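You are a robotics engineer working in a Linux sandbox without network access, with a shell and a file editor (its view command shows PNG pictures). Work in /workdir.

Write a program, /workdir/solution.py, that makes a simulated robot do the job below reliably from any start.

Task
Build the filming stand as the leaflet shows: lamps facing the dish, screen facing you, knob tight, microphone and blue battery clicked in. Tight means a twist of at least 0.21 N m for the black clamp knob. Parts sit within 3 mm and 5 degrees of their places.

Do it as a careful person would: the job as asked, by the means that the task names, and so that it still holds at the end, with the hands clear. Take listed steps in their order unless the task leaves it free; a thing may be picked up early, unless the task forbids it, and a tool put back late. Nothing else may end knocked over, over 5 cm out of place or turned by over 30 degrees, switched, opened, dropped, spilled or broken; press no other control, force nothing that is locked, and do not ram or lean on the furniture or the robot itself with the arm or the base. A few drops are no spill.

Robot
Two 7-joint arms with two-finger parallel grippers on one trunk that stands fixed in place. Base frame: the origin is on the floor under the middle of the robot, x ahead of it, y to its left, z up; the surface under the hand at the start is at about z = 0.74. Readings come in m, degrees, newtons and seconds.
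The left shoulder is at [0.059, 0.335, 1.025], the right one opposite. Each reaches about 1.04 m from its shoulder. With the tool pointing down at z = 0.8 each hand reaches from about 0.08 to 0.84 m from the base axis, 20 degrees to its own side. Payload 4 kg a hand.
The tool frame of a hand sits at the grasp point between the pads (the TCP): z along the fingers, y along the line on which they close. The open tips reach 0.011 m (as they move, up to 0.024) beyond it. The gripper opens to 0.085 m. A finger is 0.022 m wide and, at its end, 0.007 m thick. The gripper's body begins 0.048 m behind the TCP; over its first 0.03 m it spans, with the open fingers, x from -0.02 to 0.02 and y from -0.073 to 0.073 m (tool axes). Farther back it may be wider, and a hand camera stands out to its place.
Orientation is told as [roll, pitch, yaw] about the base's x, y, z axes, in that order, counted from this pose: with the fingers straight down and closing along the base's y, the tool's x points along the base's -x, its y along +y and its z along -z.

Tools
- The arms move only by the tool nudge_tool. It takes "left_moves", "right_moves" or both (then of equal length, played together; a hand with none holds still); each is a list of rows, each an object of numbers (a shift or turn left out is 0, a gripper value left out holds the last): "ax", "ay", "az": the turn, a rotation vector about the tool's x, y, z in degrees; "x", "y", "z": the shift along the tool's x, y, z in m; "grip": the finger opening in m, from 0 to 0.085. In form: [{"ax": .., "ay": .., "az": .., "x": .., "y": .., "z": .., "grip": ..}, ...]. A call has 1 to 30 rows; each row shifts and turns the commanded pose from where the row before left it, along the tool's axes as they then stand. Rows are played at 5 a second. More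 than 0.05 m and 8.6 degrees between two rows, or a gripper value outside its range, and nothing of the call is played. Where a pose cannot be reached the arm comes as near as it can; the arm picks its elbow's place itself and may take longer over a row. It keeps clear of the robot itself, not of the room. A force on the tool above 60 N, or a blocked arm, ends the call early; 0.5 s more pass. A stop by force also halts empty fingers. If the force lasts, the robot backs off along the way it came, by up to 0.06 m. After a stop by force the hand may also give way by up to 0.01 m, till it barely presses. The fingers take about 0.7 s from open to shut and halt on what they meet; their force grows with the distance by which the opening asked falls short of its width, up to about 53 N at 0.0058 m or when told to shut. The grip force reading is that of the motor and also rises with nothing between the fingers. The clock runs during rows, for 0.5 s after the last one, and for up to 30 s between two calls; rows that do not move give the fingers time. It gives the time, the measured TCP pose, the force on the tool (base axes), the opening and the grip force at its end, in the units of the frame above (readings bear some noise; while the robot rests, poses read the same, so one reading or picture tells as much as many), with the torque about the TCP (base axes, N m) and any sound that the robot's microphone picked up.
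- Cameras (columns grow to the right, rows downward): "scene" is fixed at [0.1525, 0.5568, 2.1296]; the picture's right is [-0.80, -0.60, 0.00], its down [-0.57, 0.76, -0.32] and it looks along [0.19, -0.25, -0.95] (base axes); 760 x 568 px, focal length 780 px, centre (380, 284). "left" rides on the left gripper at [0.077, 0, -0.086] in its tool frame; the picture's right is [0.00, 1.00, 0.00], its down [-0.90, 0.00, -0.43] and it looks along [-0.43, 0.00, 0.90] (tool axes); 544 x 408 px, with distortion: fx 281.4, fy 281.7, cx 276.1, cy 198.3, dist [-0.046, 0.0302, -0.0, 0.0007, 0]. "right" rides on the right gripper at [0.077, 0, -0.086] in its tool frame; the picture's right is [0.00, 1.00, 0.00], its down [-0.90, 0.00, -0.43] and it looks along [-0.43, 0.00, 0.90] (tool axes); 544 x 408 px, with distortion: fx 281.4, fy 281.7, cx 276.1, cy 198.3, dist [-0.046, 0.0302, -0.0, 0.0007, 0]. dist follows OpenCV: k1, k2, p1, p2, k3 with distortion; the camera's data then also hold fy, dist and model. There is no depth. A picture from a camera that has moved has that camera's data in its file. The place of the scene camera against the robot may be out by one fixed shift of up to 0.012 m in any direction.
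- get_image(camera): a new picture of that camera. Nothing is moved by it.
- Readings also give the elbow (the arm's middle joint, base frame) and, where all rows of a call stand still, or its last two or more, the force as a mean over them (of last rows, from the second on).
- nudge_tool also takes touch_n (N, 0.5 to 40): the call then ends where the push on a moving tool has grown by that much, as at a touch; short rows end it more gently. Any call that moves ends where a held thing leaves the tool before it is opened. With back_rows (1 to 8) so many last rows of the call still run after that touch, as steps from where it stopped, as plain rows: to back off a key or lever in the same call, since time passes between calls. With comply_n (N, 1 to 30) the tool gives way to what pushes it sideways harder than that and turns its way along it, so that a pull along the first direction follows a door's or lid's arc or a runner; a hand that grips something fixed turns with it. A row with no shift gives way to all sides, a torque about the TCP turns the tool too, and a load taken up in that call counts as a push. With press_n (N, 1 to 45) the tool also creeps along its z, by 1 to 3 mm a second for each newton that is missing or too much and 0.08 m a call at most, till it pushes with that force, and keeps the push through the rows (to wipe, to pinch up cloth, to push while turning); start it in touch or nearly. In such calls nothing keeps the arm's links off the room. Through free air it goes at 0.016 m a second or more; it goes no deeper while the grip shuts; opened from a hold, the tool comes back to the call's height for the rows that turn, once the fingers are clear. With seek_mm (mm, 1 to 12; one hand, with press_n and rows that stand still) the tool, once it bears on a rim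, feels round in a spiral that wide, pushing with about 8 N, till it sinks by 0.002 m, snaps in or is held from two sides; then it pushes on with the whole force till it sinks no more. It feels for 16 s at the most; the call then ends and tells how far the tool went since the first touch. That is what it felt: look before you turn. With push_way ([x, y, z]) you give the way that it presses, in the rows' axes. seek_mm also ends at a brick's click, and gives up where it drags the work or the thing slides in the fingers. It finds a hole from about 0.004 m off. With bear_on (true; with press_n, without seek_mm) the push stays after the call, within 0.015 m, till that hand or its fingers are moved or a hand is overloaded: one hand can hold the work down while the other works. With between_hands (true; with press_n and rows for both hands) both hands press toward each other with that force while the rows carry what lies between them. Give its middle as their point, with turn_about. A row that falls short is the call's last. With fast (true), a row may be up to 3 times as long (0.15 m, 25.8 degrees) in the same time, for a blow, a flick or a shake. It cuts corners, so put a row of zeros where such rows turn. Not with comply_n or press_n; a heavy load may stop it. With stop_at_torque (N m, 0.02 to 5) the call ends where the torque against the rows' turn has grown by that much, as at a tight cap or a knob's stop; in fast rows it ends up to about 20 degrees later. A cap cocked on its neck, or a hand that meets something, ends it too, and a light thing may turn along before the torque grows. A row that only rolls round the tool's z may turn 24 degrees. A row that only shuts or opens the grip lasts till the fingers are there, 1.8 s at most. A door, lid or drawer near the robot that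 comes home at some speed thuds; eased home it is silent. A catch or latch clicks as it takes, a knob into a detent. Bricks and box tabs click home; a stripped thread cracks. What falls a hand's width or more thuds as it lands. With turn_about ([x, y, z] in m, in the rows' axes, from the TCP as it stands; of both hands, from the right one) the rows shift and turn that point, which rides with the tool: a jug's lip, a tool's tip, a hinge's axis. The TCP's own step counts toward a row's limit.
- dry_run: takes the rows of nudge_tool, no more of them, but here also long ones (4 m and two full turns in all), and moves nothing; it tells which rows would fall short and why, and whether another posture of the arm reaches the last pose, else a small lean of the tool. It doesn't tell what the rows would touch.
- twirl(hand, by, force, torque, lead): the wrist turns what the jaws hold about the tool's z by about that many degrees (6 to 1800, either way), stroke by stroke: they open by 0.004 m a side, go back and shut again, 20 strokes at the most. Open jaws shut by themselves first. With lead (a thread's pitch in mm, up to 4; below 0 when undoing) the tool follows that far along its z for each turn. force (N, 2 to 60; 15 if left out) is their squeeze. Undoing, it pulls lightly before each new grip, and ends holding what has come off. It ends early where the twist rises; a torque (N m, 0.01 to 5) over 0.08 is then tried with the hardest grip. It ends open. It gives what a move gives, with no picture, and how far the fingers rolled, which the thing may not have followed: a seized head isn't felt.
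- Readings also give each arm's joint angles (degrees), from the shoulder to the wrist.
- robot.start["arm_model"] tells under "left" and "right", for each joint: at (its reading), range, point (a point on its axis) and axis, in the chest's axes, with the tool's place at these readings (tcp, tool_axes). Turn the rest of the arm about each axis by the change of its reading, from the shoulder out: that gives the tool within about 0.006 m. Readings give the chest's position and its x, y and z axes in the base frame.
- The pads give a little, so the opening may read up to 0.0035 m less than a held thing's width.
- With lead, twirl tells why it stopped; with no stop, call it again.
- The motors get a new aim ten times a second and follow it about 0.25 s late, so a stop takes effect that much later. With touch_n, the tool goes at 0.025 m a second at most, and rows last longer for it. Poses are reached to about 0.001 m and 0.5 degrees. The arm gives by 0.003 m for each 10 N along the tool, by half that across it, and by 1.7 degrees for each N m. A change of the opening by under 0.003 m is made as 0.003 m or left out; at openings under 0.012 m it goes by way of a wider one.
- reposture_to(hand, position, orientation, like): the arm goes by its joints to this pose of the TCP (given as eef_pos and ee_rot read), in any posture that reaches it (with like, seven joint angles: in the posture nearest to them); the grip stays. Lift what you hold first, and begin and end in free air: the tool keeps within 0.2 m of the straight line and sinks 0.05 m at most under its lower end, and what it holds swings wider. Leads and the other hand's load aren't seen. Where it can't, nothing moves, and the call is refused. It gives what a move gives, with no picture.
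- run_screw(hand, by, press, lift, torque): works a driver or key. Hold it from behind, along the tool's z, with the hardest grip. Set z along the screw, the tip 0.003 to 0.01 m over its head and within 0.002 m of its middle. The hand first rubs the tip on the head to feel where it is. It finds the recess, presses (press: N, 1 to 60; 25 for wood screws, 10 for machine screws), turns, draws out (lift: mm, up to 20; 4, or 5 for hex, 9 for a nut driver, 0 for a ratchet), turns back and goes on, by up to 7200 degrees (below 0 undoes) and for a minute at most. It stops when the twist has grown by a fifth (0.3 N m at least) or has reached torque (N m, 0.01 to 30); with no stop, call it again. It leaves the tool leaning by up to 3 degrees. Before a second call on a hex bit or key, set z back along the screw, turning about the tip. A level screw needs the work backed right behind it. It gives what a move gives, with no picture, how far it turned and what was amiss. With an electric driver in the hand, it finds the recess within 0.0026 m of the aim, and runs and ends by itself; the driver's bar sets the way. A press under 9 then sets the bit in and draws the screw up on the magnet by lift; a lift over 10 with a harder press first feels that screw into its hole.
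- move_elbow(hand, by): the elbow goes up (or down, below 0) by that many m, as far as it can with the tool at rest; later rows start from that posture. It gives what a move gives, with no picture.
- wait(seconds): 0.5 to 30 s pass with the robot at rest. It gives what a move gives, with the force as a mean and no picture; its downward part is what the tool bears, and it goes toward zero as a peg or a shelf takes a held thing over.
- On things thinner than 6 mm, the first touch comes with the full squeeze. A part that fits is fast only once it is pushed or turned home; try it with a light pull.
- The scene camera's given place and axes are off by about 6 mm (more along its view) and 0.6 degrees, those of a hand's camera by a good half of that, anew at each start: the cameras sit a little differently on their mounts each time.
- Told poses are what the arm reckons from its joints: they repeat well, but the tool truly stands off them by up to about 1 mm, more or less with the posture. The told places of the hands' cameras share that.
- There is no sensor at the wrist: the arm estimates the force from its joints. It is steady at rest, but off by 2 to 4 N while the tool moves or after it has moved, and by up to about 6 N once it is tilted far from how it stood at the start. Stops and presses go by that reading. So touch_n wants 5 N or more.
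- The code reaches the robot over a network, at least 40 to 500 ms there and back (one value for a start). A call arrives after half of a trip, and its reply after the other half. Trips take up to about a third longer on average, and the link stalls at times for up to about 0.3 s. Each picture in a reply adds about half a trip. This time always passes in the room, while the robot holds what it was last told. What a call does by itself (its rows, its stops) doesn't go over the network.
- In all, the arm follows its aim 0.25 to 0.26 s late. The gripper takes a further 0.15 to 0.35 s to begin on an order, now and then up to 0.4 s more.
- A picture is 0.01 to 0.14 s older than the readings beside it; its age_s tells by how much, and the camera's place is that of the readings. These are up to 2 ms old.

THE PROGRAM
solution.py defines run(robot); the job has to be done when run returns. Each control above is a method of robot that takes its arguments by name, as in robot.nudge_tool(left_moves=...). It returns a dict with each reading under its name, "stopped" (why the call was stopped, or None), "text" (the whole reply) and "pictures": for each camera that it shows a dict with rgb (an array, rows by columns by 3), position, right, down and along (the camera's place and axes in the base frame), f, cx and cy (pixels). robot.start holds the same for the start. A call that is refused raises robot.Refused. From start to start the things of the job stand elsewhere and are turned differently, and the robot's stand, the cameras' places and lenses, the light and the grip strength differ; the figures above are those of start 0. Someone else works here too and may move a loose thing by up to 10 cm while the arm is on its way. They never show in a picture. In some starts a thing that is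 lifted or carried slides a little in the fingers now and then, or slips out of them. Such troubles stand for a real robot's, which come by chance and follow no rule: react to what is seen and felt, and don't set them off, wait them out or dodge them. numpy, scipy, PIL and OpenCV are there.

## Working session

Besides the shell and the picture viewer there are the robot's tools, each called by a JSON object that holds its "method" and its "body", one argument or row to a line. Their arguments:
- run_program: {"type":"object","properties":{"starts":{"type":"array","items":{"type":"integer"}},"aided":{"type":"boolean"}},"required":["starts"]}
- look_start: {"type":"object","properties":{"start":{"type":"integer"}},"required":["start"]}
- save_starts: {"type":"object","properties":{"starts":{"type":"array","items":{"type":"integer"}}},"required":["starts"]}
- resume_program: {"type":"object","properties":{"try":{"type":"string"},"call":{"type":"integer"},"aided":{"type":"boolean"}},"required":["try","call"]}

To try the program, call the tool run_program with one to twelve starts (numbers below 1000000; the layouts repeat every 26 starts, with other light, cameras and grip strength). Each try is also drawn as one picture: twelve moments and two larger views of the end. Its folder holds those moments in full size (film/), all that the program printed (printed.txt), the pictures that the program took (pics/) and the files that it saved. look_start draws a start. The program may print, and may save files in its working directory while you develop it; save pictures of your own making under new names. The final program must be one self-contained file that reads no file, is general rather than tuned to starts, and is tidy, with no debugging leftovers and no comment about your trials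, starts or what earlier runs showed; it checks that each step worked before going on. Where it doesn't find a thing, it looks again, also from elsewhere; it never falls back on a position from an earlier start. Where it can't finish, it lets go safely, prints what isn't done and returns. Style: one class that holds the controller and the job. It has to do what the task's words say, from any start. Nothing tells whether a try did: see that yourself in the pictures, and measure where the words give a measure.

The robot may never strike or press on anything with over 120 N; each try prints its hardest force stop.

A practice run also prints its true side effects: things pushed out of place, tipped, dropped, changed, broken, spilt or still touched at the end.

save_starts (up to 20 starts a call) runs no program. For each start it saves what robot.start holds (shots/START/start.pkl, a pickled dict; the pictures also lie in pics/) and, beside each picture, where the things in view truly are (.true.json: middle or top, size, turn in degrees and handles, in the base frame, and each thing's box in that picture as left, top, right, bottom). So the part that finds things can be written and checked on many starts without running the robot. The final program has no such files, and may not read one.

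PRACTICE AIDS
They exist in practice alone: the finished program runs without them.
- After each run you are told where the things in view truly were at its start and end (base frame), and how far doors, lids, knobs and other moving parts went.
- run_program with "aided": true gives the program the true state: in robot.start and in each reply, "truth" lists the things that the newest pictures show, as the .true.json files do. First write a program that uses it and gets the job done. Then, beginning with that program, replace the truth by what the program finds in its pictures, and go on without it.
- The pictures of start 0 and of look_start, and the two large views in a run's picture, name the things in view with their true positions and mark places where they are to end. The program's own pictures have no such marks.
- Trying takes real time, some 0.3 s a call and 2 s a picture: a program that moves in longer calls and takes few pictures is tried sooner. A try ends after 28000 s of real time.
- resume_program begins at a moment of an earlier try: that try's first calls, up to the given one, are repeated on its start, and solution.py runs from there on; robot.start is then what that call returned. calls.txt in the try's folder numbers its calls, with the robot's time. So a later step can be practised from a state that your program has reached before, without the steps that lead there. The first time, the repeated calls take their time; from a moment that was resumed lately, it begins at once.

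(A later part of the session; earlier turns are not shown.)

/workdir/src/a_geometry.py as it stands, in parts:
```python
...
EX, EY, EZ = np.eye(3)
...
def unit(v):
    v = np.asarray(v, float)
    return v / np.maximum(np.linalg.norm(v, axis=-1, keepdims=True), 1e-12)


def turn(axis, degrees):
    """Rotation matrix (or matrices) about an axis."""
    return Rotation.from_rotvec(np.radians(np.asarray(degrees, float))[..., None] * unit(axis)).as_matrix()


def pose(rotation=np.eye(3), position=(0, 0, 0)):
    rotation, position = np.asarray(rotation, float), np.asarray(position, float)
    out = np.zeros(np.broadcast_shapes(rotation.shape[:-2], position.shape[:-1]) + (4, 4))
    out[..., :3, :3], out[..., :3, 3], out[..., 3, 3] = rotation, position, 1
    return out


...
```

```bash
cd /workdir; cat solution.py base_explore.py util.py fitdims.py tmp/fb.py tmp/ft.py tmp/fp.py tmp/ik.py tmp/summ.py
```

```text
import numpy as np, time, pickle
from scipy.spatial.transform import Rotation as Rot
R0=np.diag([-1.,1,-1])
def rpy(r,p,y): return Rot.from_euler('xyz',[r,p,y],degrees=True).as_matrix()@R0
CAMP=np.array([0.077,0,-0.086])
class C:
    def __init__(s,robot):
        s.r=robot; s.last=robot.start
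    def pose(s,h):
        return np.array(s.last[h+'_eef_pos']), rpy(*s.last[h+'_ee_rot'])
    def move(s,h,p,R,grip=None,**kw):
        p=np.array(p,float)
        p0,Ra=s.pose(h)
        rv=Rot.from_matrix(Ra.T@R).as_rotvec()
        n=int(max(1,np.ceil(np.linalg.norm(p-p0)/0.045),np.ceil(np.degrees(np.linalg.norm(rv))/8)))
        rows=[];Rc=Ra
        for i in range(n):
            d=Rc.T@((np.array(p)-p0)/n); a=np.degrees(rv/n)
            row=dict(x=d[0],y=d[1],z=d[2],ax=a[0],ay=a[1],az=a[2])
            if grip is not None: row['grip']=grip
            rows.append({k:float(v) for k,v in row.items()}); Rc=Rc@Rot.from_rotvec(rv/n).as_matrix()
        t=time.time()
        s.last=s.r.nudge_tool(**{h+'_moves':rows},**kw)
        q,Q=s.pose(h)
        print('move',h,np.round(p,4),'err',np.round(q-p,4),np.round(np.degrees(Rot.from_matrix(Q@R.T).as_rotvec()),2),s.last['stopped'],'clock',s.last['clock'],'real',round(time.time()-t,2))
    def look(s,h):
        return s.r.get_image(camera=h)
def run(robot):
    c=C(robot); log=[]
    def shot(h,name):
        r=c.look(h); o='left' if h=='right' else 'right'
        log.append(dict(name=name,hand=h,pic=r['pictures'][h],pos=c.last[h+'_eef_pos'],rot=c.last[h+'_ee_rot'],width=c.last[h+'_width'],opos=c.last[o+'_eef_pos'],orot=c.last[o+'_ee_rot'],owidth=c.last[o+'_width']))
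        return r['pictures'][h]['position']
    t=time.time()
    r=robot.dry_run(left_moves=[dict(x=-0.2),dict(az=-170),dict(az=-100),dict(x=0.5),dict(z=0.1)]); print(time.time()-t,r)
    r=robot.dry_run(left_moves=[dict(x=-0.1),dict(az=60)]); print(r)
    r=robot.dry_run(left_moves=[dict(x=-0.1)]); print(r)
    p0=shot('left','a')
    for i in range(3):
        c.last=robot.nudge_tool(left_moves=[dict(x=0.0003)]); print(np.round((shot('left','a')-p0)*1000,1),c.last['left_eef_pos'],c.last['clock'])
    t=time.time();c.last=robot.nudge_tool(left_moves=[dict(x=0.1),dict(x=0.05),{},dict(x=-0.1),dict(x=-0.05)],fast=True); print(np.round((shot('left','a')-p0)*1000,1),c.last['left_eef_pos'],c.last['clock'],time.time()-t)
    t=time.time();c.last=robot.reposture_to(hand='left',position=[0.5,0.1,1.05],orientation=[0,0,90]); print(c.last['text'][:330],time.time()-t)
    t=time.time();c.last=robot.reposture_to(hand='right',position=[0.42,-0.2,0.98],orientation=[0,-55,90]); print(c.last['text'][330:],time.time()-t)
    for yaw,g in ((90,0.085),(90,0.04),(90,0.0),(180,0.085),(180,0.0),(270,0.085)):
        c.move('left',[0.44,0.06,0.96],rpy(0,0,yaw),grip=g); c.move('left',[0.44,0.06,0.96],rpy(0,0,yaw),grip=g);c.last=robot.wait(seconds=0.5)
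        shot('right','hand'); shot('left','own')
        print(c.last['left_width'],c.last['left_grasp_force'],c.last['left_joint angles'])
    c.move('right',[0.42,-0.2,1.13],rpy(0,-60,90))
    for yaw in (270,180,90):
        c.move('left',[0.44,0.06,0.96],rpy(0,0,yaw));shot('right','hand')
    pickle.dump(log,open('log.pkl','wb'))
import numpy as np, time, pickle
from scipy.spatial.transform import Rotation as Rot
R0=np.diag([-1.,1,-1])
def rpy(r,p,y): return Rot.from_euler('xyz',[r,p,y],degrees=True).as_matrix()@R0
CAMP=np.array([0.077,0,-0.086])
class C:
    def __init__(s,robot):
        s.r=robot; s.last=robot.start
    def pose(s,h):
        return np.array(s.last[h+'_eef_pos']), rpy(*s.last[h+'_ee_rot'])
    def move(s,h,p,R,grip=None,**kw):
        p=np.array(p,float)
        p0,Ra=s.pose(h)
        rv=Rot.from_matrix(Ra.T@R).as_rotvec()
        n=int(max(1,np.ceil(np.linalg.norm(p-p0)/0.045),np.ceil(np.degrees(np.linalg.norm(rv))/8)))
        rows=[];Rc=Ra
        for i in range(n):
            d=Rc.T@((np.array(p)-p0)/n); a=np.degrees(rv/n)
            row=dict(x=d[0],y=d[1],z=d[2],ax=a[0],ay=a[1],az=a[2])
            if grip is not None: row['grip']=grip
            rows.append({k:float(v) for k,v in row.items()}); Rc=Rc@Rot.from_rotvec(rv/n).as_matrix()
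        t=time.time()
        s.last=s.r.nudge_tool(**{h+'_moves':rows},**kw)
        q,Q=s.pose(h)
        print('move',h,np.round(p,4),'err',np.round(q-p,4),np.round(np.degrees(Rot.from_matrix(Q@R.T).as_rotvec()),2),s.last['stopped'],'clock',s.last['clock'],'real',round(time.time()-t,2))
    def look(s,h):
        return s.r.get_image(camera=h)
import numpy as np, json, cv2
from PIL import Image
def load(path):
    path=path.replace('.png','')
    c=json.load(open(path+'.json'))
    for k in('position','right','down','along'): c[k]=np.array(c[k])
    c['rgb']=np.array(Image.open(path+'.png').convert('RGB'))
    return c
def K(c): return np.array([[c['f'],0,c['cx']],[0,c.get('fy',c['f']),c['cy']],[0,0,1.]])
def ray(c,uv):
    uv=np.array(uv,float).reshape(-1,1,2)
    n=cv2.undistortPoints(uv,K(c),np.array(c.get('dist',[0]*5),float)).reshape(-1,2)
    d=n[:,:1]*c['right']+n[:,1:]*c['down']+c['along']
    return d/np.linalg.norm(d,axis=1,keepdims=True)
def proj(c,P):
    P=np.array(P,float).reshape(-1,3)-c['position']
    z=P@c['along'];x=P@c['right']/z;y=P@c['down']/z
    k1,k2,p1,p2,k3=c.get('dist',[0]*5)
    r=x*x+y*y;g=1+k1*r+k2*r*r+k3*r**3
    xd=x*g+2*p1*x*y+p2*(r+2*x*x);yd=y*g+p1*(r+2*y*y)+2*p2*x*y
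    return np.stack([c['f']*xd+c['cx'],c.get('fy',c['f'])*yd+c['cy']],1)
def tri(obs):
    A=np.zeros((3,3));b=np.zeros(3)
    for c,uv in obs:
        d=ray(c,uv)[0];M=np.eye(3)-np.outer(d,d);A+=M;b+=M@c['position']
    return np.linalg.solve(A,b)
def onz(c,uv,z):
    d=ray(c,uv);return c['position']+d*((z-c['position'][2])/d[:,2])[:,None]
import pickle,sys
exec(open('src/a_geometry.py').read()); exec(open('src/c_vision.py').read())
from PIL import Image
np.set_printoptions(precision=2,suppress=True,linewidth=150)
def draw(img,view,shape,t,others=(),col=(0,255,0),z=1,off=(0,0)):
    idx,w=visible_edges(view,shape,t,others)
    P=apply(t,shape.points[idx]);T=shape.tangents[idx]@t[:3,:3].T*shape.lengths[idx][:,None]*0.22
    a=(project(view,P-T)[0]-off+0.5)*z-0.5;b=(project(view,P+T)[0]-off+0.5)*z-0.5
    for p,q in zip(a,b): cv2.line(img,tuple((p*16).astype(int)),tuple((q*16).astype(int)),col,1,cv2.LINE_AA,4)
def sheet(views,shape,t,name='tmp/m.png',size=380,nc=4,others=(),zoom=1.0):
    T=[]
    for k,v in enumerate(views):
        tt=t[k] if isinstance(t,list) else t
        px=project(v,apply(tt,shape.corners))[0];c=(px.min(0)+px.max(0))/2;r=min((px.max(0)-px.min(0)).max()/2*1.15/zoom,272);z=size/(2*r)
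        M=np.array([[z,0,(-(c[0]-r)+0.5)*z-0.5],[0,z,(-(c[1]-r)+0.5)*z-0.5]])
        img=cv2.warpAffine(v.image,M,(size,size),flags=cv2.INTER_CUBIC).clip(0,255).astype(np.uint8)
        draw(img,v,shape,tt,others,z=z,off=c-r);T.append(img[::-1,::-1])
    while len(T)%nc:T.append(T[0]*0)
    Image.fromarray(np.vstack([np.hstack(T[i:i+nc]) for i in range(0,len(T),nc)])).save(name)
def fit(views,build,dims,free,t,corr=None,fit_cam=False,dof=range(6),jit=(0.0003,0.0004),reaches=(8,6,5,4,3,3,2,2,2,2),others=(),prior=1.5,fit_k=False):
    """bundle: object pose, free dims, shared camera correction, per view jitter"""
    dims=dict(dims);d0=dict(dims);corr=np.eye(4) if corr is None else corr;J=[np.zeros(6) for v in views];n=len(free);N=12+n+6*len(views)+5;K=np.zeros(5)
    for reach in reaches:
        sh=build(**dims);D=[]
        for k in free:
            s2=build(**{**dims,k:dims[k]+0.01});a=sh.lines.reshape(-1,6);b=s2.lines.reshape(-1,6)
            if a.shape==b.shape and np.abs(a-b).max()<1e-4: dl=b-a
            else:
                from scipy.spatial import cKDTree
                dd,m=cKDTree(b).query(a);dl=np.where(dd[:,None]<1e-4,b[m]-a,0)
            dl=dl.reshape(-1,2,3)[sh.line]/0.01;D.append(dl[:,0]*(1-sh.share[:,None])+dl[:,1]*sh.share[:,None])
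        H=np.zeros((N,N));g=np.zeros(N);res=[]
        for i,v in enumerate(views):
            v.camera=twisted(v.told@corr,J[i],v.told[:3,3])
            seen=visible_edges(v,sh,t,others)
            if len(seen[0])<3: continue
            e=edge_terms(v,sh,t,seen,reach);w=robust_weights(e,reach)/0.5**2*0.3
            A=np.zeros((len(w),N));A[:,:6]=motion_rows(e,t[:3,3]);C=-motion_rows(e,v.camera[:3,3]);R=v.camera[:3,:3]
            A[:,6:9]=C[:,:3]@R;A[:,9:12]=C[:,3:]@R;A[:,12+n+6*i:18+n+6*i]=C
            for k in range(n):A[:,12+k]=np.sum(e.gradient*(D[k][seen[0]]@t[:3,:3].T),1)
            u=(e.pixels-v.centre);A[:,-5]=u[:,0]*e.normal[:,0];A[:,-4]=u[:,1]*e.normal[:,1];A[:,-3:-1]=e.normal;A[:,-1]=np.sum(u*e.normal,1)*np.sum(u*u,1)/281**2
            H+=A.T@(A*w[:,None]);g+=A.T@(w*e.offsets);res.append(e.offsets[e.strength>0.5])
        P=np.ones(N)*1e14;x0=np.zeros(N)
        for k in dof:P[k]=1/0.3**2 if k<3 else 1/0.02**2
        if fit_cam:P[6:9]=1/0.02**2;P[9:12]=1/0.005**2
        P[12:12+n]=1/prior**2;x0[12:12+n]=[dims[k]-d0[k] for k in free]
        P[12+n:-5]=np.tile([1/jit[0]**2]*3+[1/jit[1]**2]*3,len(views));x0[12+n:-5]=np.concatenate(J)
        if fit_k:P[-5:]=1/np.array([0.02,0.02,5,5,0.02])**2
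        H+=np.diag(P);x=np.linalg.solve(H,g-P*x0)
        K+=x[-5:]
        for v in views: v.focal=v.focal*(1+x[-5:-3]);v.centre=v.centre+x[-3:-1];v.dist=v.dist+[x[-1],0,0,0,0]
        t=twisted(t,x[:6],t[:3,3]);corr=corr@twisted(np.eye(4),x[6:12],np.zeros(3))
        for k in range(n):dims[free[k]]+=x[12+k]
        for i in range(len(views)):J[i]=J[i]+x[12+n+6*i:18+n+6*i]
    sd=np.sqrt(np.diag(np.linalg.inv(H)))
    print('pose',t[:3,3]*1000,Rotation.from_matrix(t[:3,:3]).as_euler('xyz',degrees=True),'medres %.2f'%np.median(np.abs(np.concatenate(res))),'jit',np.std(J,0)*1000)
    if fit_k:print('K',(K*[100,100,1,1,100]),'sd',sd[-5:]*[100,100,1,1,100])
    if fit_cam:print('corr',np.degrees(Rotation.from_matrix(corr[:3,:3]).as_rotvec()),corr[:3,3]*1000,'sd',np.degrees(sd[6:9]),sd[9:12]*1000)
    print(' '.join(f'{k}={dims[k]:.2f}'+('?' if sd[12+i]>0.3 else '') for i,k in enumerate(free)))
    return dims,t,corr,J
def views_of(f,names,hand):
    out=[]
    for e in pickle.load(open(f'data/{f}.pkl','rb')):
        if e['name'] in names and e['hand']==hand:
            v=make_view(e['pic'],hand);v.e=e
            tool=pose(Rotation.from_euler('xyz',e['rot'],degrees=True).as_matrix()@np.diag([-1.,1,-1]),e['pos']);v.tool=tool
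            v.blinds=placed(box_set([as_box(block(28,40,-70,14,0,s*60)) for s in(-1,1)]+[as_box(block(44,150,-100,-45))]),tool) if e['width']>0.08 else box_set([])
            out.append(v)
    return out
from fitdims import *
def base(W,D,T,cy,co,ci,ch,ky,kw,kd,kiw,kid,kh,mx,my,mw,md,miw,mid,mh,px,py,pw,pd,piw,pid,ph,sx,sy,so,si,sh,ry,ro,ri,rh):
    B=[block(W,D,0,T),block(co,co,T,ch,0,cy),block(kw,kd,T,kh,0,ky),block(mw,md,T,mh,mx,my),block(pw,pd,T,ph,px,py)]+[block(so,so,T,sh,s*sx,sy) for s in(-1,1)]
    P=[block(ci,ci,T,99,0,cy),block(kiw,kid,T,99,0,ky),block(miw,mid,T,99,mx,my),block(piw,pid,T,99,px,py)]+[block(si,si,T,99,s*sx,sy) for s in(-1,1)]
    return make_shape('base',B,P,[lathe([(ro,T),(ro,rh),(ri,rh),(ri,T)],y=ry)],step=3,rims_above=T+1)
d=dict(W=244,D=200,T=10,cy=70,co=31,ci=21,ch=65,ky=26,kw=117,kd=12,kiw=111,kid=5,kh=24,mx=-77.6,my=72,mw=68,md=18,miw=61,mid=10,mh=30,px=77,py=72,pw=64,pd=28,piw=57,pid=21,ph=30.5,sx=102,sy=-30,so=23,si=15,sh=35,ry=-30,ro=24,ri=21,rh=15)
if __name__=='__main__':
    V=views_of('left8',('base','basec'),'left')
    t=at(567,-20,740,-95)
    _,t,c,_=fit(V,base,d,[],t,fit_cam=True,dof=(2,3,4),reaches=(16,16,14,14,12,12,10,10,8,6))
    d,t,c,J=fit(V,base,d,[k for k in d if k not in('W','D')],t,c,fit_cam=True,dof=(2,3,4),reaches=(8,6,5,5,4,4,3,3,2,2,2,2),prior=3)
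    pickle.dump(c,open('data/corr_left8.pkl','wb'))
    fit(V,base,d,[k for k in d if k not in('W','D')],t,c,fit_cam=True,dof=(2,3,4),reaches=(4,4,3,3,2,2,2,2),prior=3,fit_k=True)
    sheet([V[i] for i in(0,1,3,9)],base(**d),t,size=700,nc=2)
from fitdims import *
def holders(paint,W,D,T,H):
    B=[block(W,D,0,T)]+[block(w+2*wall,d+2*wall,T,h,x,y) for x,y,w,d,h,wall in H]
    P=[block(w,d,T,99,x,y) for x,y,w,d,h,wall in H]
    return make_shape(paint,B,P,step=3,rims_above=T+1)
def rt(W,D,T,wall,by,x1,x2,x3,my,sy,dw,dd,dh,mi,mh,yw,yd,yh,bw,bd,bh,si,sh):
    return holders('beige',W,D,T,[(x1,by,dw,dd,dh,wall),(x2,by,dw,dd,dh,wall),(x3,by,mi,mi,mh,wall),(x1,my,yw,yd,yh,wall),(x2,my,yw,yd,yh,wall),(x3,my,bw,bd,bh,wall),(x3,sy,si,si,sh,wall)])
dr=dict(W=310,D=310,T=10,wall=5,by=115,x1=-100,x2=-10,x3=90,my=35,sy=-35,dw=50,dd=6,dh=22,mi=8,mh=22,yw=32,yd=14,yh=20,bw=26,bd=12,bh=20,si=27,sh=18)
def lt(W,D,T,wall,by,my,cx,s1,s2,px,kx,mx,ci,ch,si,sh,pw,pd,ph,kw,kd,kh,mw,md,mh):
    return holders('tray',W,D,T,[(cx,by,ci,ci,ch,wall),(s1,by,si,si,sh,wall),(s2,by,si,si,sh,wall),(px,by,pw,pd,ph,wall),(kx,my,kw,kd,kh,wall),(mx,my,mw,md,mh,wall)])
dl=dict(W=310,D=310,T=10,wall=4,by=115,my=35,cx=-105,s1=-20,s2=40,px=115,kx=-75,mx=80,ci=22,ch=30,si=16,sh=25,pw=58,pd=22,ph=25,kw=112,kd=6,kh=22,mw=62,md=11,mh=25)
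if __name__=='__main__':
    V=views_of('right8',('tray','wind','diff','mic','camera'),'right')
    t=at(580,-331,740,-90)
    _,t,c,_=fit(V,rt,dr,[],t,fit_cam=True,dof=(2,3,4),reaches=(16,16,14,14,12,12,10,10,8,6))
    d,t,c,J=fit(V,rt,dr,[k for k in dr if k not in('T',)],t,c,fit_cam=True,dof=(2,3,4),reaches=(8,6,5,5,4,4,3,3,2,2,2,2),prior=3)
    pickle.dump(c,open('data/corr_right8.pkl','wb'))
    sheet([V[-3]],rt(**d),t,'tmp/a.png',size=700,nc=1,zoom=1.3)
    from tmp.fb import base,d as db
    db.update(T=12,kh=29,mh=35,ph=35,sh=40,rh=19,sx=100,ro=26,ri=22.5,so=24.5,pw=64.6,pd=28.6,mx=-78,px=78,kw=118.6,kd=12.6,co=30.2,ci=20.5)
    V=views_of('left8',('base','basec'),'left');c=pickle.load(open('data/corr_left8.pkl','rb'))
    d,t,c,J=fit(V,base,db,[k for k in db if k not in('W','D','ch')],at(567.8,-20.5,740,-95.4),c,fit_cam=True,dof=(2,3,4),reaches=(5,5,4,4,3,3,2,2,2,2),prior=3)
    pickle.dump(c,open('data/corr_left8.pkl','wb'))
    V=views_of('left8',('tray','stalks','card','monitor','boom','knob','dish','column','base'),'left')
    t=at(573,290,740,-91)
    O=[(make_shape('a',[block(*s)]),at(*p)) for s,p in (((110,4,0,80),(610,365,750,-91)),((60,9,0,115),(608,210,750,-91)),((20,20,0,170),(690,394,750,-91)),((14,14,0,90),(689,309,750,-91)),((14,14,0,90),(688,249,750,-91)))]
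    _,t,_,_=fit(V,lt,dl,[],t,c,dof=(2,3,4),reaches=(12,10,10,8,6),others=O)
    d,t,_,J=fit(V,lt,dl,[k for k in dl if k not in('T',)],t,c,dof=(2,3,4),reaches=(8,6,5,5,4,4,3,3,2,2,2,2),prior=3,others=O)
    sheet([V[-2]],lt(**d),t,'tmp/b.png',size=700,nc=1,others=O,zoom=1.3)
    Image.fromarray(np.hstack([np.array(Image.open(f'tmp/{k}.png')) for k in 'ab'])).save('tmp/m.png')
from fitdims import *
def head(W,D,H,fy,sy,sw,lw,fz,lz,pw,pd,py,pz,hw,hy,hz,ledw,ledh,ledz):
    return make_shape('grey',[block(W,D,0,H)],[np.array([[-sw/2,sy,fz],[sw/2,fy,99]]),np.array([[-lw/2,-30,lz],[lw/2,fy,99]]),block(pw,pd,pz,99,0,py),block(hw,hw,-1,hz,0,hy)],patches=[patch((0,fy,ledz),(ledw/2,0,0),(0,0,ledh/2),'led')],step=2)
dh=dict(W=56,D=36,H=50,fy=-10,sy=-15,sw=49,lw=42,fz=4,lz=5,pw=31,pd=13,py=4,pz=26,hw=15,hy=4,hz=20,ledw=42,ledh=36,ledz=28)
def camera(W,D,H,z0,pw,pd,pz,lr,dx,dy,dr):
    return make_shape('black',[block(W,D,z0,H)],[block(pw,pd,pz,99)],[lathe([(0,0),(lr,0),(lr,z0)],cores=[(lr,0,z0)])],[patch((s*dx,s*dy,H+0.5),(dr,0,0),(0,dr,0),'red',True) for s in(-1,1)],step=2)
dc=dict(W=56,D=40,H=46,z0=12,pw=25,pd=11,pz=24,lr=12,dx=21,dy=13,dr=3.5)
def mic(pr,pz,pc,r,z1,r2,z2,z3,r3):
    return make_shape('black',lathes=[lathe([(0,0),(pr-1.2,0),(pr,pc),(pr,pz),(r,pz),(r,z1),(r2,z2),(r3,z3),(0,z3)],['steel']*3+['black']*2+['steel']*3,cores=[(pr,0,pz),(r,pz,z2)])],step=2)
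dm=dict(pr=3,pz=14,pc=2,r=9,z1=40,r2=9,z2=56,z3=60,r3=6)
def wind(r,z1,r2,z2,r3,H):
    return make_shape('orange',lathes=[lathe([(0,0),(r,0),(r,z1),(r2,z2),(r3,H),(0,H)],cores=[(r,0,z1)])],step=2)
dw=dict(r=16,z1=29,r2=13,z2=33.5,r3=8,H=36)
def knob(r,z0,H,hr,nr):
    return make_shape('black',lathes=[lathe([(0,0),(nr,0),(nr,z0),(r,z0),(r,H),(hr,H),(hr,H-3)],cores=[(r,z0,H)])],step=2)
dk=dict(r=15,z0=6,H=20,hr=4,nr=9)
def dish(r,ri,H,r1,z1,ri1,zi1):
    return make_shape('green',lathes=[lathe([(0,0),(20,0),(r1,z1),(r,H),(ri,H),(ri1,zi1),(20,5)],cores=[])],step=2)
dd=dict(r=33,ri=30,H=26,r1=31,z1=14,ri1=28,zi1=14)
def boom(H,tw,t0,t1,aw,az0,az1,cw,cd,cy,ch,iw,id_,iz,ww,wd,sw,sy,mw,my):
    return make_shape('red',[block(tw,t1-t0,0,H,0,(t0+t1)/2),np.array([[-aw/2,cy+cd/2,az0],[aw/2,t0,az1]]),block(cw,cd,0,ch,0,cy)],[block(iw,id_,iz,99,0,cy),block(ww,wd,-1,99,0,cy),block(sw,sw,-1,99,0,sy),block(20.4,20.4,-1,26,0,sy),block(mw,mw,16,99,0,my)],step=2.5)
db=dict(H=32,tw=34,t0=16.5,t1=92.5,aw=22,az0=18,az1=31.5,cw=66,cd=50,cy=-67.5,ch=31,iw=58,id_=42,iz=12,ww=29,wd=29,sw=10,sy=32.5,mw=7,my=80.5)
def box(W,D,H): return make_shape('a',[block(W,D,0,H)],step=2)
def column(W,H,r,top):
    return make_shape('steel',[block(W,W,0,H)],lathes=[lathe([(r,H),(r,top-1),(r-1,top),(0,top)],cores=[(r,H,top)])],step=2)
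def monitor(W,D,H,gz,gw,gh,rz,rr):
    return make_shape('navy',[block(W,D,0,H)],patches=[patch((0,-D/2,gz),(gw,0,0),(0,0,gh),'lime',True),patch((0,-D/2,rz),(rr,0,0),(0,0,rr),'red',True)],step=2)
cr=pickle.load(open('data/corr_right8.pkl','rb'));cl=pickle.load(open('data/corr_left8.pkl','rb'))
S=[]
def go(name,f,names,build,d,fixed,t,dof=(2,3,4),show=(0,1),r0=(12,12,10,10,8,6),sel=None):
    print('==',name);h='left' if f=='left8' else 'right';c=cl if h=='left' else cr
    V=views_of(f,names,h)
    if sel: V=[V[i] for i in sel]
    _,t,_,_=fit(V,build,d,[],t,c,dof=dof,reaches=r0)
    d,t,_,J=fit(V,build,d,[k for k in d if k not in fixed],t,c,dof=dof,reaches=(8,6,5,5,4,4,3,3,2,2,2,2),prior=3)
    sheet([V[i] for i in show],build(**d),t,'tmp/a.png',size=330,nc=len(show));S.append(np.array(Image.open('tmp/a.png')))
    return d,t
def finish(nc=6):
    T=[t for s in S for t in np.split(s,s.shape[1]//330,1)]
    while len(T)%nc:T.append(T[0]*0)
    Image.fromarray(np.vstack([np.hstack(T[i:i+nc]) for i in range(0,len(T),nc)])).save('tmp/m.png')
if __name__=='__main__':
    import io,contextlib
    go('head','right8',('head',),head,dh,('hw','hy','hz'),at(562,-205,750,176),show=(0,1))
    go('headl','right8',('headl',),head,dh,('W','D','H'),at(615,-528,758,-13)@pose(turn(EX,90))@at(0,0,-25),show=(1,2),dof=range(6))
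    go('camera','right8',('camera',),camera,dc,(),at(528,-333,750,-75),show=(0,2))
    go('mic','right8',('mic',),mic,dm,(),at(481,-424,759,141)@pose(turn(EY,90))@at(0,0,-32),dof=range(6),show=(0,2),r0=(25,20,16,12,10,8,6))
    go('wind','right8',('wind',),wind,dw,('H',),at(641,-403,750),show=(0,))
    go('blue','right8',('blue',),box,dict(W=24,D=10,H=34),(),at(442,-510,745,-25)@pose(turn(EY,90)@turn(EZ,90))@at(0,0,-17),dof=range(6),show=(0,1),r0=(25,20,16,12,10,8,6))
    go('knob','left8',('knob',),knob,dk,(),at(440,378,750),show=(0,),r0=(30,25,20,16,12,10,8,6))
    go('dish','left8',('dish',),dish,dd,(),at(424,214,750),show=(0,))
    go('boom','left8',('boom','knob'),boom,db,(),at(514,323,750,179),show=(0,1,2))
    go('column','left8',('column','card'),column,dict(W=20,H=170,r=4,top=186),(),at(690,394,750,-91),show=(1,))
    go('monitor','left8',('monitor','stalks','tray'),monitor,dict(W=60,D=9,H=115,gz=65,gw=18,gh=18,rz=17,rr=5),(),at(608,210,750,-91),show=(0,))
    finish()
from tmp.fh import *
st=pickle.load(open('shots/8/start.pkl','rb'))
chest=pose(np.array(st['chest axes']).T,st['chest position'])
arms={h:make_arm(st['arm_model'][h],chest) for h in('left','right')}
def follow(arm,q,T1,n=20):
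    T0=forward(arm,q[None])[0][0];rv=Rotation.from_matrix(T1[:3,:3]@T0[:3,:3].T).as_rotvec();q=q[None]
    for s in np.linspace(0,1,n+1)[1:]:
        T=pose(Rotation.from_rotvec(rv*s).as_matrix()@T0[:3,:3],T0[:3,3]+(T1[:3,3]-T0[:3,3])*s)
        for _ in range(2): q,e=joint_step(arm,q,T[None])
    return q[0]
print(follow(arms['left'],np.array([55,27.2,29.8,90.4,-14.3,66.3,68]),tp([0.44,0.06,0.96],[0,0,180])),[68.2,31.9,52.3,91.1,-26.5,70,-10.7])
print(follow(arms['left'],np.array([68.2,31.9,52.3,91.1,-26.5,70,-10.7]),tp([0.44,0.06,0.96],[0,0,270])),[77.3, 41.9, 75.0, 91.5, -41.3, 78.9, -87.3])
for f,h in(('right8','right'),('left8','left')):
    L=[e for e in pickle.load(open(f'data/{f}.pkl','rb')) if e['hand']==h]
    for a,b in list(zip(L,L[1:]))[::2]:
        q=follow(arms[h],np.array(a['joints']),tp(b['pos'],b['rot']))
        print(h[0],np.round(b['pos'],2),np.round(b['rot'][1:]),np.round(b['joints']),np.round(q-b['joints']),'fk %.1f'%(1000*np.linalg.norm(forward(arms[h],np.array([b['joints']]))[0][0,:3,3]-b['pos'])))
import json, collections, pickle
D=collections.defaultdict(list)
for s in range(30):
    seen={}
    for c in ['scene','left','right']:
        for t in json.load(open(f'shots/{s}/pics/000_{c}.true.json'))['things']:
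            seen[(t['name'],tuple(t['centre']))]=t
    for k in sorted(seen):
        D[k[0]].append((s,seen[k]))
for n in D:
    print(n, set(tuple(t['size']) for s,t in D[n]))
    if n in('lamp stalk','white reflector card','blue monitor','lamp diffuser'):
        print('  tilts',set(t['tilt'] for s,t in D[n])); continue
    print('  '+' | '.join(f"{s}:{int(t['centre'][0]*1000)},{int(t['centre'][1]*1000)},{int(t['centre'][2]*1000)} y{int(t['yaw'])}"+(f" T{t['tilt']}" if t['tilt'] else '') for s,t in D[n] if s<26 or n=='camera stand base'))
```

View /workdir/start0/pics/000_left.png

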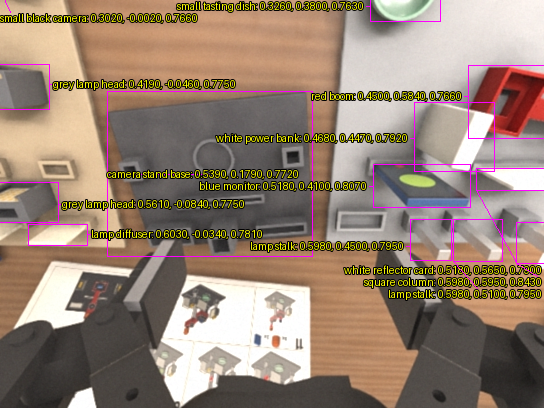

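View /workdir/start0/pics/000_scene.png

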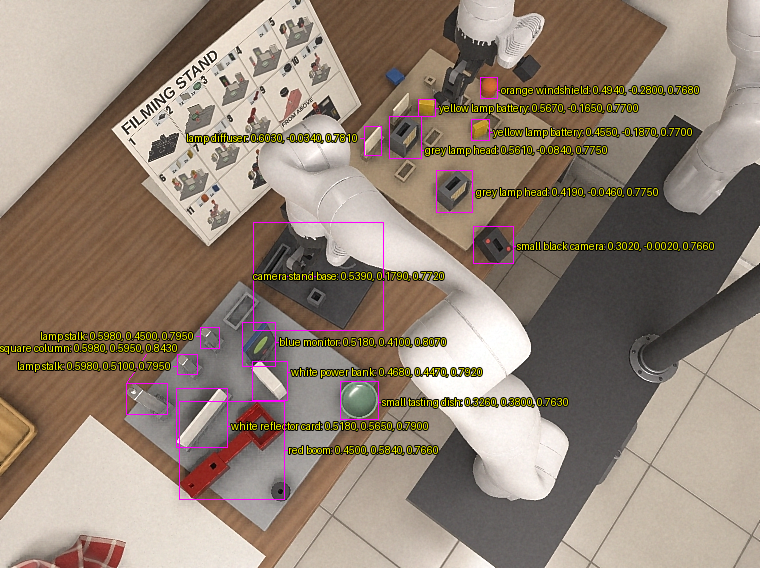

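```bash
cd /workdir; python - <<'E'
import re
s=open('src/a_geometry.py').read()
old=s[s.index('def turn(axis'):s.index('def pose(rotation')]
new='''def turn(axis, degrees):
    """Rotation matrix (or matrices) about an axis."""
    cross = np.cross(np.eye(3), unit(axis)[..., None, :])
    angle = np.radians(np.asarray(degrees, float))[..., None, None]
    return np.eye(3) + np.sin(angle) * cross + (1 - np.cos(angle)) * cross @ cross


'''
open('src/a_geometry.py','w').write(s.replace(old,new))
E
python -c "
exec(open('src/a_geometry.py').read())
print(np.allclose(turn([1,2,3],40),Rotation.from_rotvec(np.radians(40)*unit([1,2,3])).as_matrix()), turn(np.eye(3),np.zeros((5,3))).shape, turn(EZ,[1,2]).shape)"
cat tmp/fh.py | head -12; python tmp/ik.py; ls tmp; cat shots/8/pics/000_scene.true.json | head -c 1500
```

```text
True (5, 3, 3, 3) (2, 3, 3)
from fitdims import *
exec(open('src/d_arm.py').read())
cr=pickle.load(open('data/corr_right8.pkl','rb'));cl=pickle.load(open('data/corr_left8.pkl','rb'))
def drawboxes(img,v,B,z,col=(0,255,0)):
    sg=np.array(list(itertools.product((-1,1),repeat=3)))
    for T,h in zip(B.poses,B.halves):
        px,d=project(v,apply(T,sg*h));px=(px+0.5)*z-0.5
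        if d.min()<0.02: continue
        for i in range(8):
            for b in(1,2,4):
                if not i&b: cv2.line(img,tuple((px[i]*16).astype(int)),tuple((px[i|b]*16).astype(int)),col,1,cv2.LINE_AA,4)
tp=lambda p,r:pose(Rotation.from_euler('xyz',r,degrees=True).as_matrix()@DOWN,p)
[ 68.3   32.1   52.52  91.04 -26.62  70.2  -10.8 ] [68.2, 31.9, 52.3, 91.1, -26.5, 70, -10.7]
[ 77.44  42.08  75.18  91.34 -41.28  79.11 -87.63] [77.3, 41.9, 75.0, 91.5, -41.3, 78.9, -87.3]
r [ 0.55 -0.33  0.84] [-20.   0.] [-36.  41. -53. 116.  70.  35. 117.] [ 0. -0.  0.  0. -0. -0.  0.] fk 0.6
r [ 0.46 -0.51  0.81] [-20.   0.] [-66.  43. -50. 124.  75.  23. 140.] [-0. -0. -0.  0.  0.  0. -0.] fk 0.4
r [ 0.63 -0.53  0.82] [-20.   0.] [-54.  57. -57.  91.  62.  43. 157.] [ 0. -0.  1. -0. -1. -0.  0.] fk 0.3
r [ 0.71 -0.26  0.84] [-20.   0.] [-19.  57. -52.  80.  62.  51. 132.] [ 0. -0.  0.  0. -0. -0.  0.] fk 0.9
r [ 0.53 -0.35  0.84] [-20. -90.] [ -9.  42. -30.  97.  46.  61.  46.] [-1.  0. -1.  0.  1.  0. -0.] fk 0.5
r [ 0.44 -0.53  0.81] [-20. -90.] [-31.  38. -25. 115.  57.  42.  54.] [-0.  0. -1.  0.  1.  0. -0.] fk 0.7
r [ 0.61 -0.55  0.82] [-20. -90.] [-26.  52. -29.  78.  50.  62.  70.] [ 0. -0.  0.  0. -0. -0.  0.] fk 0.9
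r [ 0.69 -0.28  0.84] [-20. -90.] [  3.  62. -30.  51.  45.  82.  59.] [-0.  0. -1. -0.  1.  0. -0.] fk 0.5
r [ 0.5  -0.33  0.84] [ -10. -180.] [-14.  41. -23.  93.  16.  59. -14.] [ 0. -0.  1.  0. -1. -0.  0.] fk 0.5
r [ 0.41 -0.51  0.8 ] [-10. 180.] [-37.  40. -19. 105.  21.  50.   5.] [ 0. -0.  0.  0. -0. -0.  0.] fk 0.4
r [ 0.56 -0.19  0.85] [-20.  90.] [ -2.  40. -10.  92. -18.  48. -83.] [-0. -0. -0.  0.  0. -0. -0.] fk 0.4
r [ 0.48 -0.41  0.82] [-20.  90.] [-31.  39. -10. 102. -16.  48. -56.] [ 1. -0.  1.  0. -1.  0.  1.] fk 0.7
r [ 0.64 -0.39  0.83] [-20.  90.] [-19.  52.  -7.  68. -15.  66. -68.] [-0.  0. -0.  0.  0. -0. -0.] fk 0.7
r [ 0.42 -0.14  0.82] [-20.  90.] [  2.  32. -16. 120. -26.  27. -82.] [-0.  0. -0.  0.  1. -0. -1.] fk 0.4
r [ 0.58 -0.32  0.99] [  0. -90.] [-22.  38. -44.  73.  26.  79.  70.] [ 0. -0.  0.  0. -0. -0.  0.] fk 0.4
r [ 0.65 -0.38  0.84] [-0. -0.] [-29.  62. -57.  68.  50.  74. 154.] [ 0. -0.  0.  0. -0. -0.  0.] fk 0.4
l [0.46 0.36 0.83] [-20.  -0.] [-33.  29. -35. 132.  78.  16. 109.] [ 1. -0.  2. -0. -1. -1.  0.] fk 0.8
l [0.47 0.21 0.82] [10.  0.] [-16.  51. -51.  97.  38.  62. 132.] [-1.  1. -2.  0.  2.  1. -1.] fk 0.5
l [0.56 0.32 0.87] [10.  0.] [-25.  53. -52.  78.  37.  78. 151.] [ 0. -0.  0.  0. -0. -0.  0.] fk 0.8
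l [0.45 0.38 0.83] [-20.  90.] [ -6.  34. -22. 115.  46.  48.  42.] [-1.  0. -1.  0.  1.  0. -0.] fk 0.6
l [0.42 0.2  0.83] [-20. -90.] [ -2.  29.  -7. 120. -31.  33. -68.] [-40.  31. -72.  -1.  90.  16. 273.] fk 0.6
l [0.51 0.34 0.88] [-20. -90.] [-13.  33.   2.  98. -25.  57. -60.] [-0.  0. -0. -0.  0. -0. -0.] fk 0.4
l [ 0.56 -0.02  0.91] [  -0. -180.] [ 30.  48. -10.  59.   8.  74. -40.] [-1.  0. -2. -0.  1.  0. -1.] fk 0.3
l [ 0.55 -0.02  0.91] [-10.   0.] [ 18.  47. -43.  73.  41.  67. 116.] [-0.  0. -0.  0.  0. -0. -0.] fk 0.1
l [0.68 0.05 0.83] [ 0. -0.] [ 13.  69. -43.  38.  40.  82. 142.] [ 0. -0.  2. -0. -2. -0.  1.] fk 0.4
l [0.59 0.08 0.83] [0. 0.] [  7.  55. -38.  72.  34.  65. 132.] [-2.  2. -5. -0.  4.  2. -3.] fk 0.7
l [ 0.61 -0.02  0.83] [0. 0.] [ 20.  63. -37.  50.  34.  76. 132.] [ 0. -0.  1.  0. -1. -0.  0.] fk 0.5
l [0.6  0.37 0.91] [-20.   0.] [-33.  33. -41. 102.  37.  36. 152.] [-1.  1. -3. -0.  3.  1. -2.] fk 0.5
l [0.68 0.39 0.99] [-50.  -0.] [-14.  24.  -4. 112.  52.  -8. 136.] [-1.  0. -2. -0. -4.  0.  4.] fk 1.1
l [0.59 0.3  1.  ] [0. 0.] [-21.  40. -49.  70.  29.  83. 156.] [-0.  0. -1.  0.  0.  0. -0.] fk 0.2
a.png
b.png
fb.py
fh.py
fh2.py
fp.py
ft.py
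ik.py
leaf.py
leaf0.png
leaf1.png
leaf2.png
m.png
m0.png
m1.png
m2.png
mount.py
ortho.py
s4.png
s8.png
sheet.py
summ.py
{"time_s": 0.0, "things": [{"name": "camera stand base", "centre": [0.567, -0.02, 0.772], "size": [0.244, 0.2, 0.065], "yaw": -95.0, "tilt": 0, "foot_top_z": [0.74, 0.805], "box": [345, 215, 463, 364]}, {"name": "small tasting dish", "centre": [0.424, 0.214, 0.763], "size": [0.066, 0.066, 0.026], "yaw": 165.0, "tilt": 0, "foot_top_z": [0.75, 0.776]}, {"name": "white reflector card", "centre": [0.61, 0.365, 0.79], "size": [0.11, 0.004, 0.08], "yaw": -91.0, "tilt": 0, "foot_top_z": [0.75, 0.83], "box": [183, 385, 242, 435]}, {"name": "blue monitor", "centre": [0.608, 0.21, 0.807], "size": [0.06, 0.009, 0.115], "yaw": -91.0, "tilt": 0, "foot_top_z": [0.75, 0.865], "box": [258, 338, 275, 366]}, {"name": "white power bank", "centre": [0.751, 0.259, 0.782], "size": [0.056, 0.02, 0.085], "yaw": 94.0, "tilt": 0, "foot_top_z": [0.74, 0.825], "box": [189, 298, 230, 337]}, {"name": "square column", "centre": [0.69, 0.394, 0.843], "size": [0.02, 0.02, 0.186], "yaw": -91.0, "tilt": 0, "foot_top_z": [0.75, 0.936], "box": [136, 371, 184, 400]}, {"name": "red boom", "centre": [0.514, 0.323, 0.766], "size": [0.066, 0.185, 0.032], "yaw": 179.0, "tilt": 0, "foot_top_z": [0.75, 0.782], "box": [218, 400, 303, 486]}, {"name": "small black camera", "centre": [0.528, -0.333, 0.773], "size": [0.056, 0.04, 0.047], "yaw": -75.0, "tilt": 0, "foot_top_z": [0.75, 0.797], "box": [488, 171, 520, 208]}, {"name": "orange windshield", "centre": [0.641, -0.403, 0.768], "size": [0.032, 0.032, 0.036], "yaw": -107
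```

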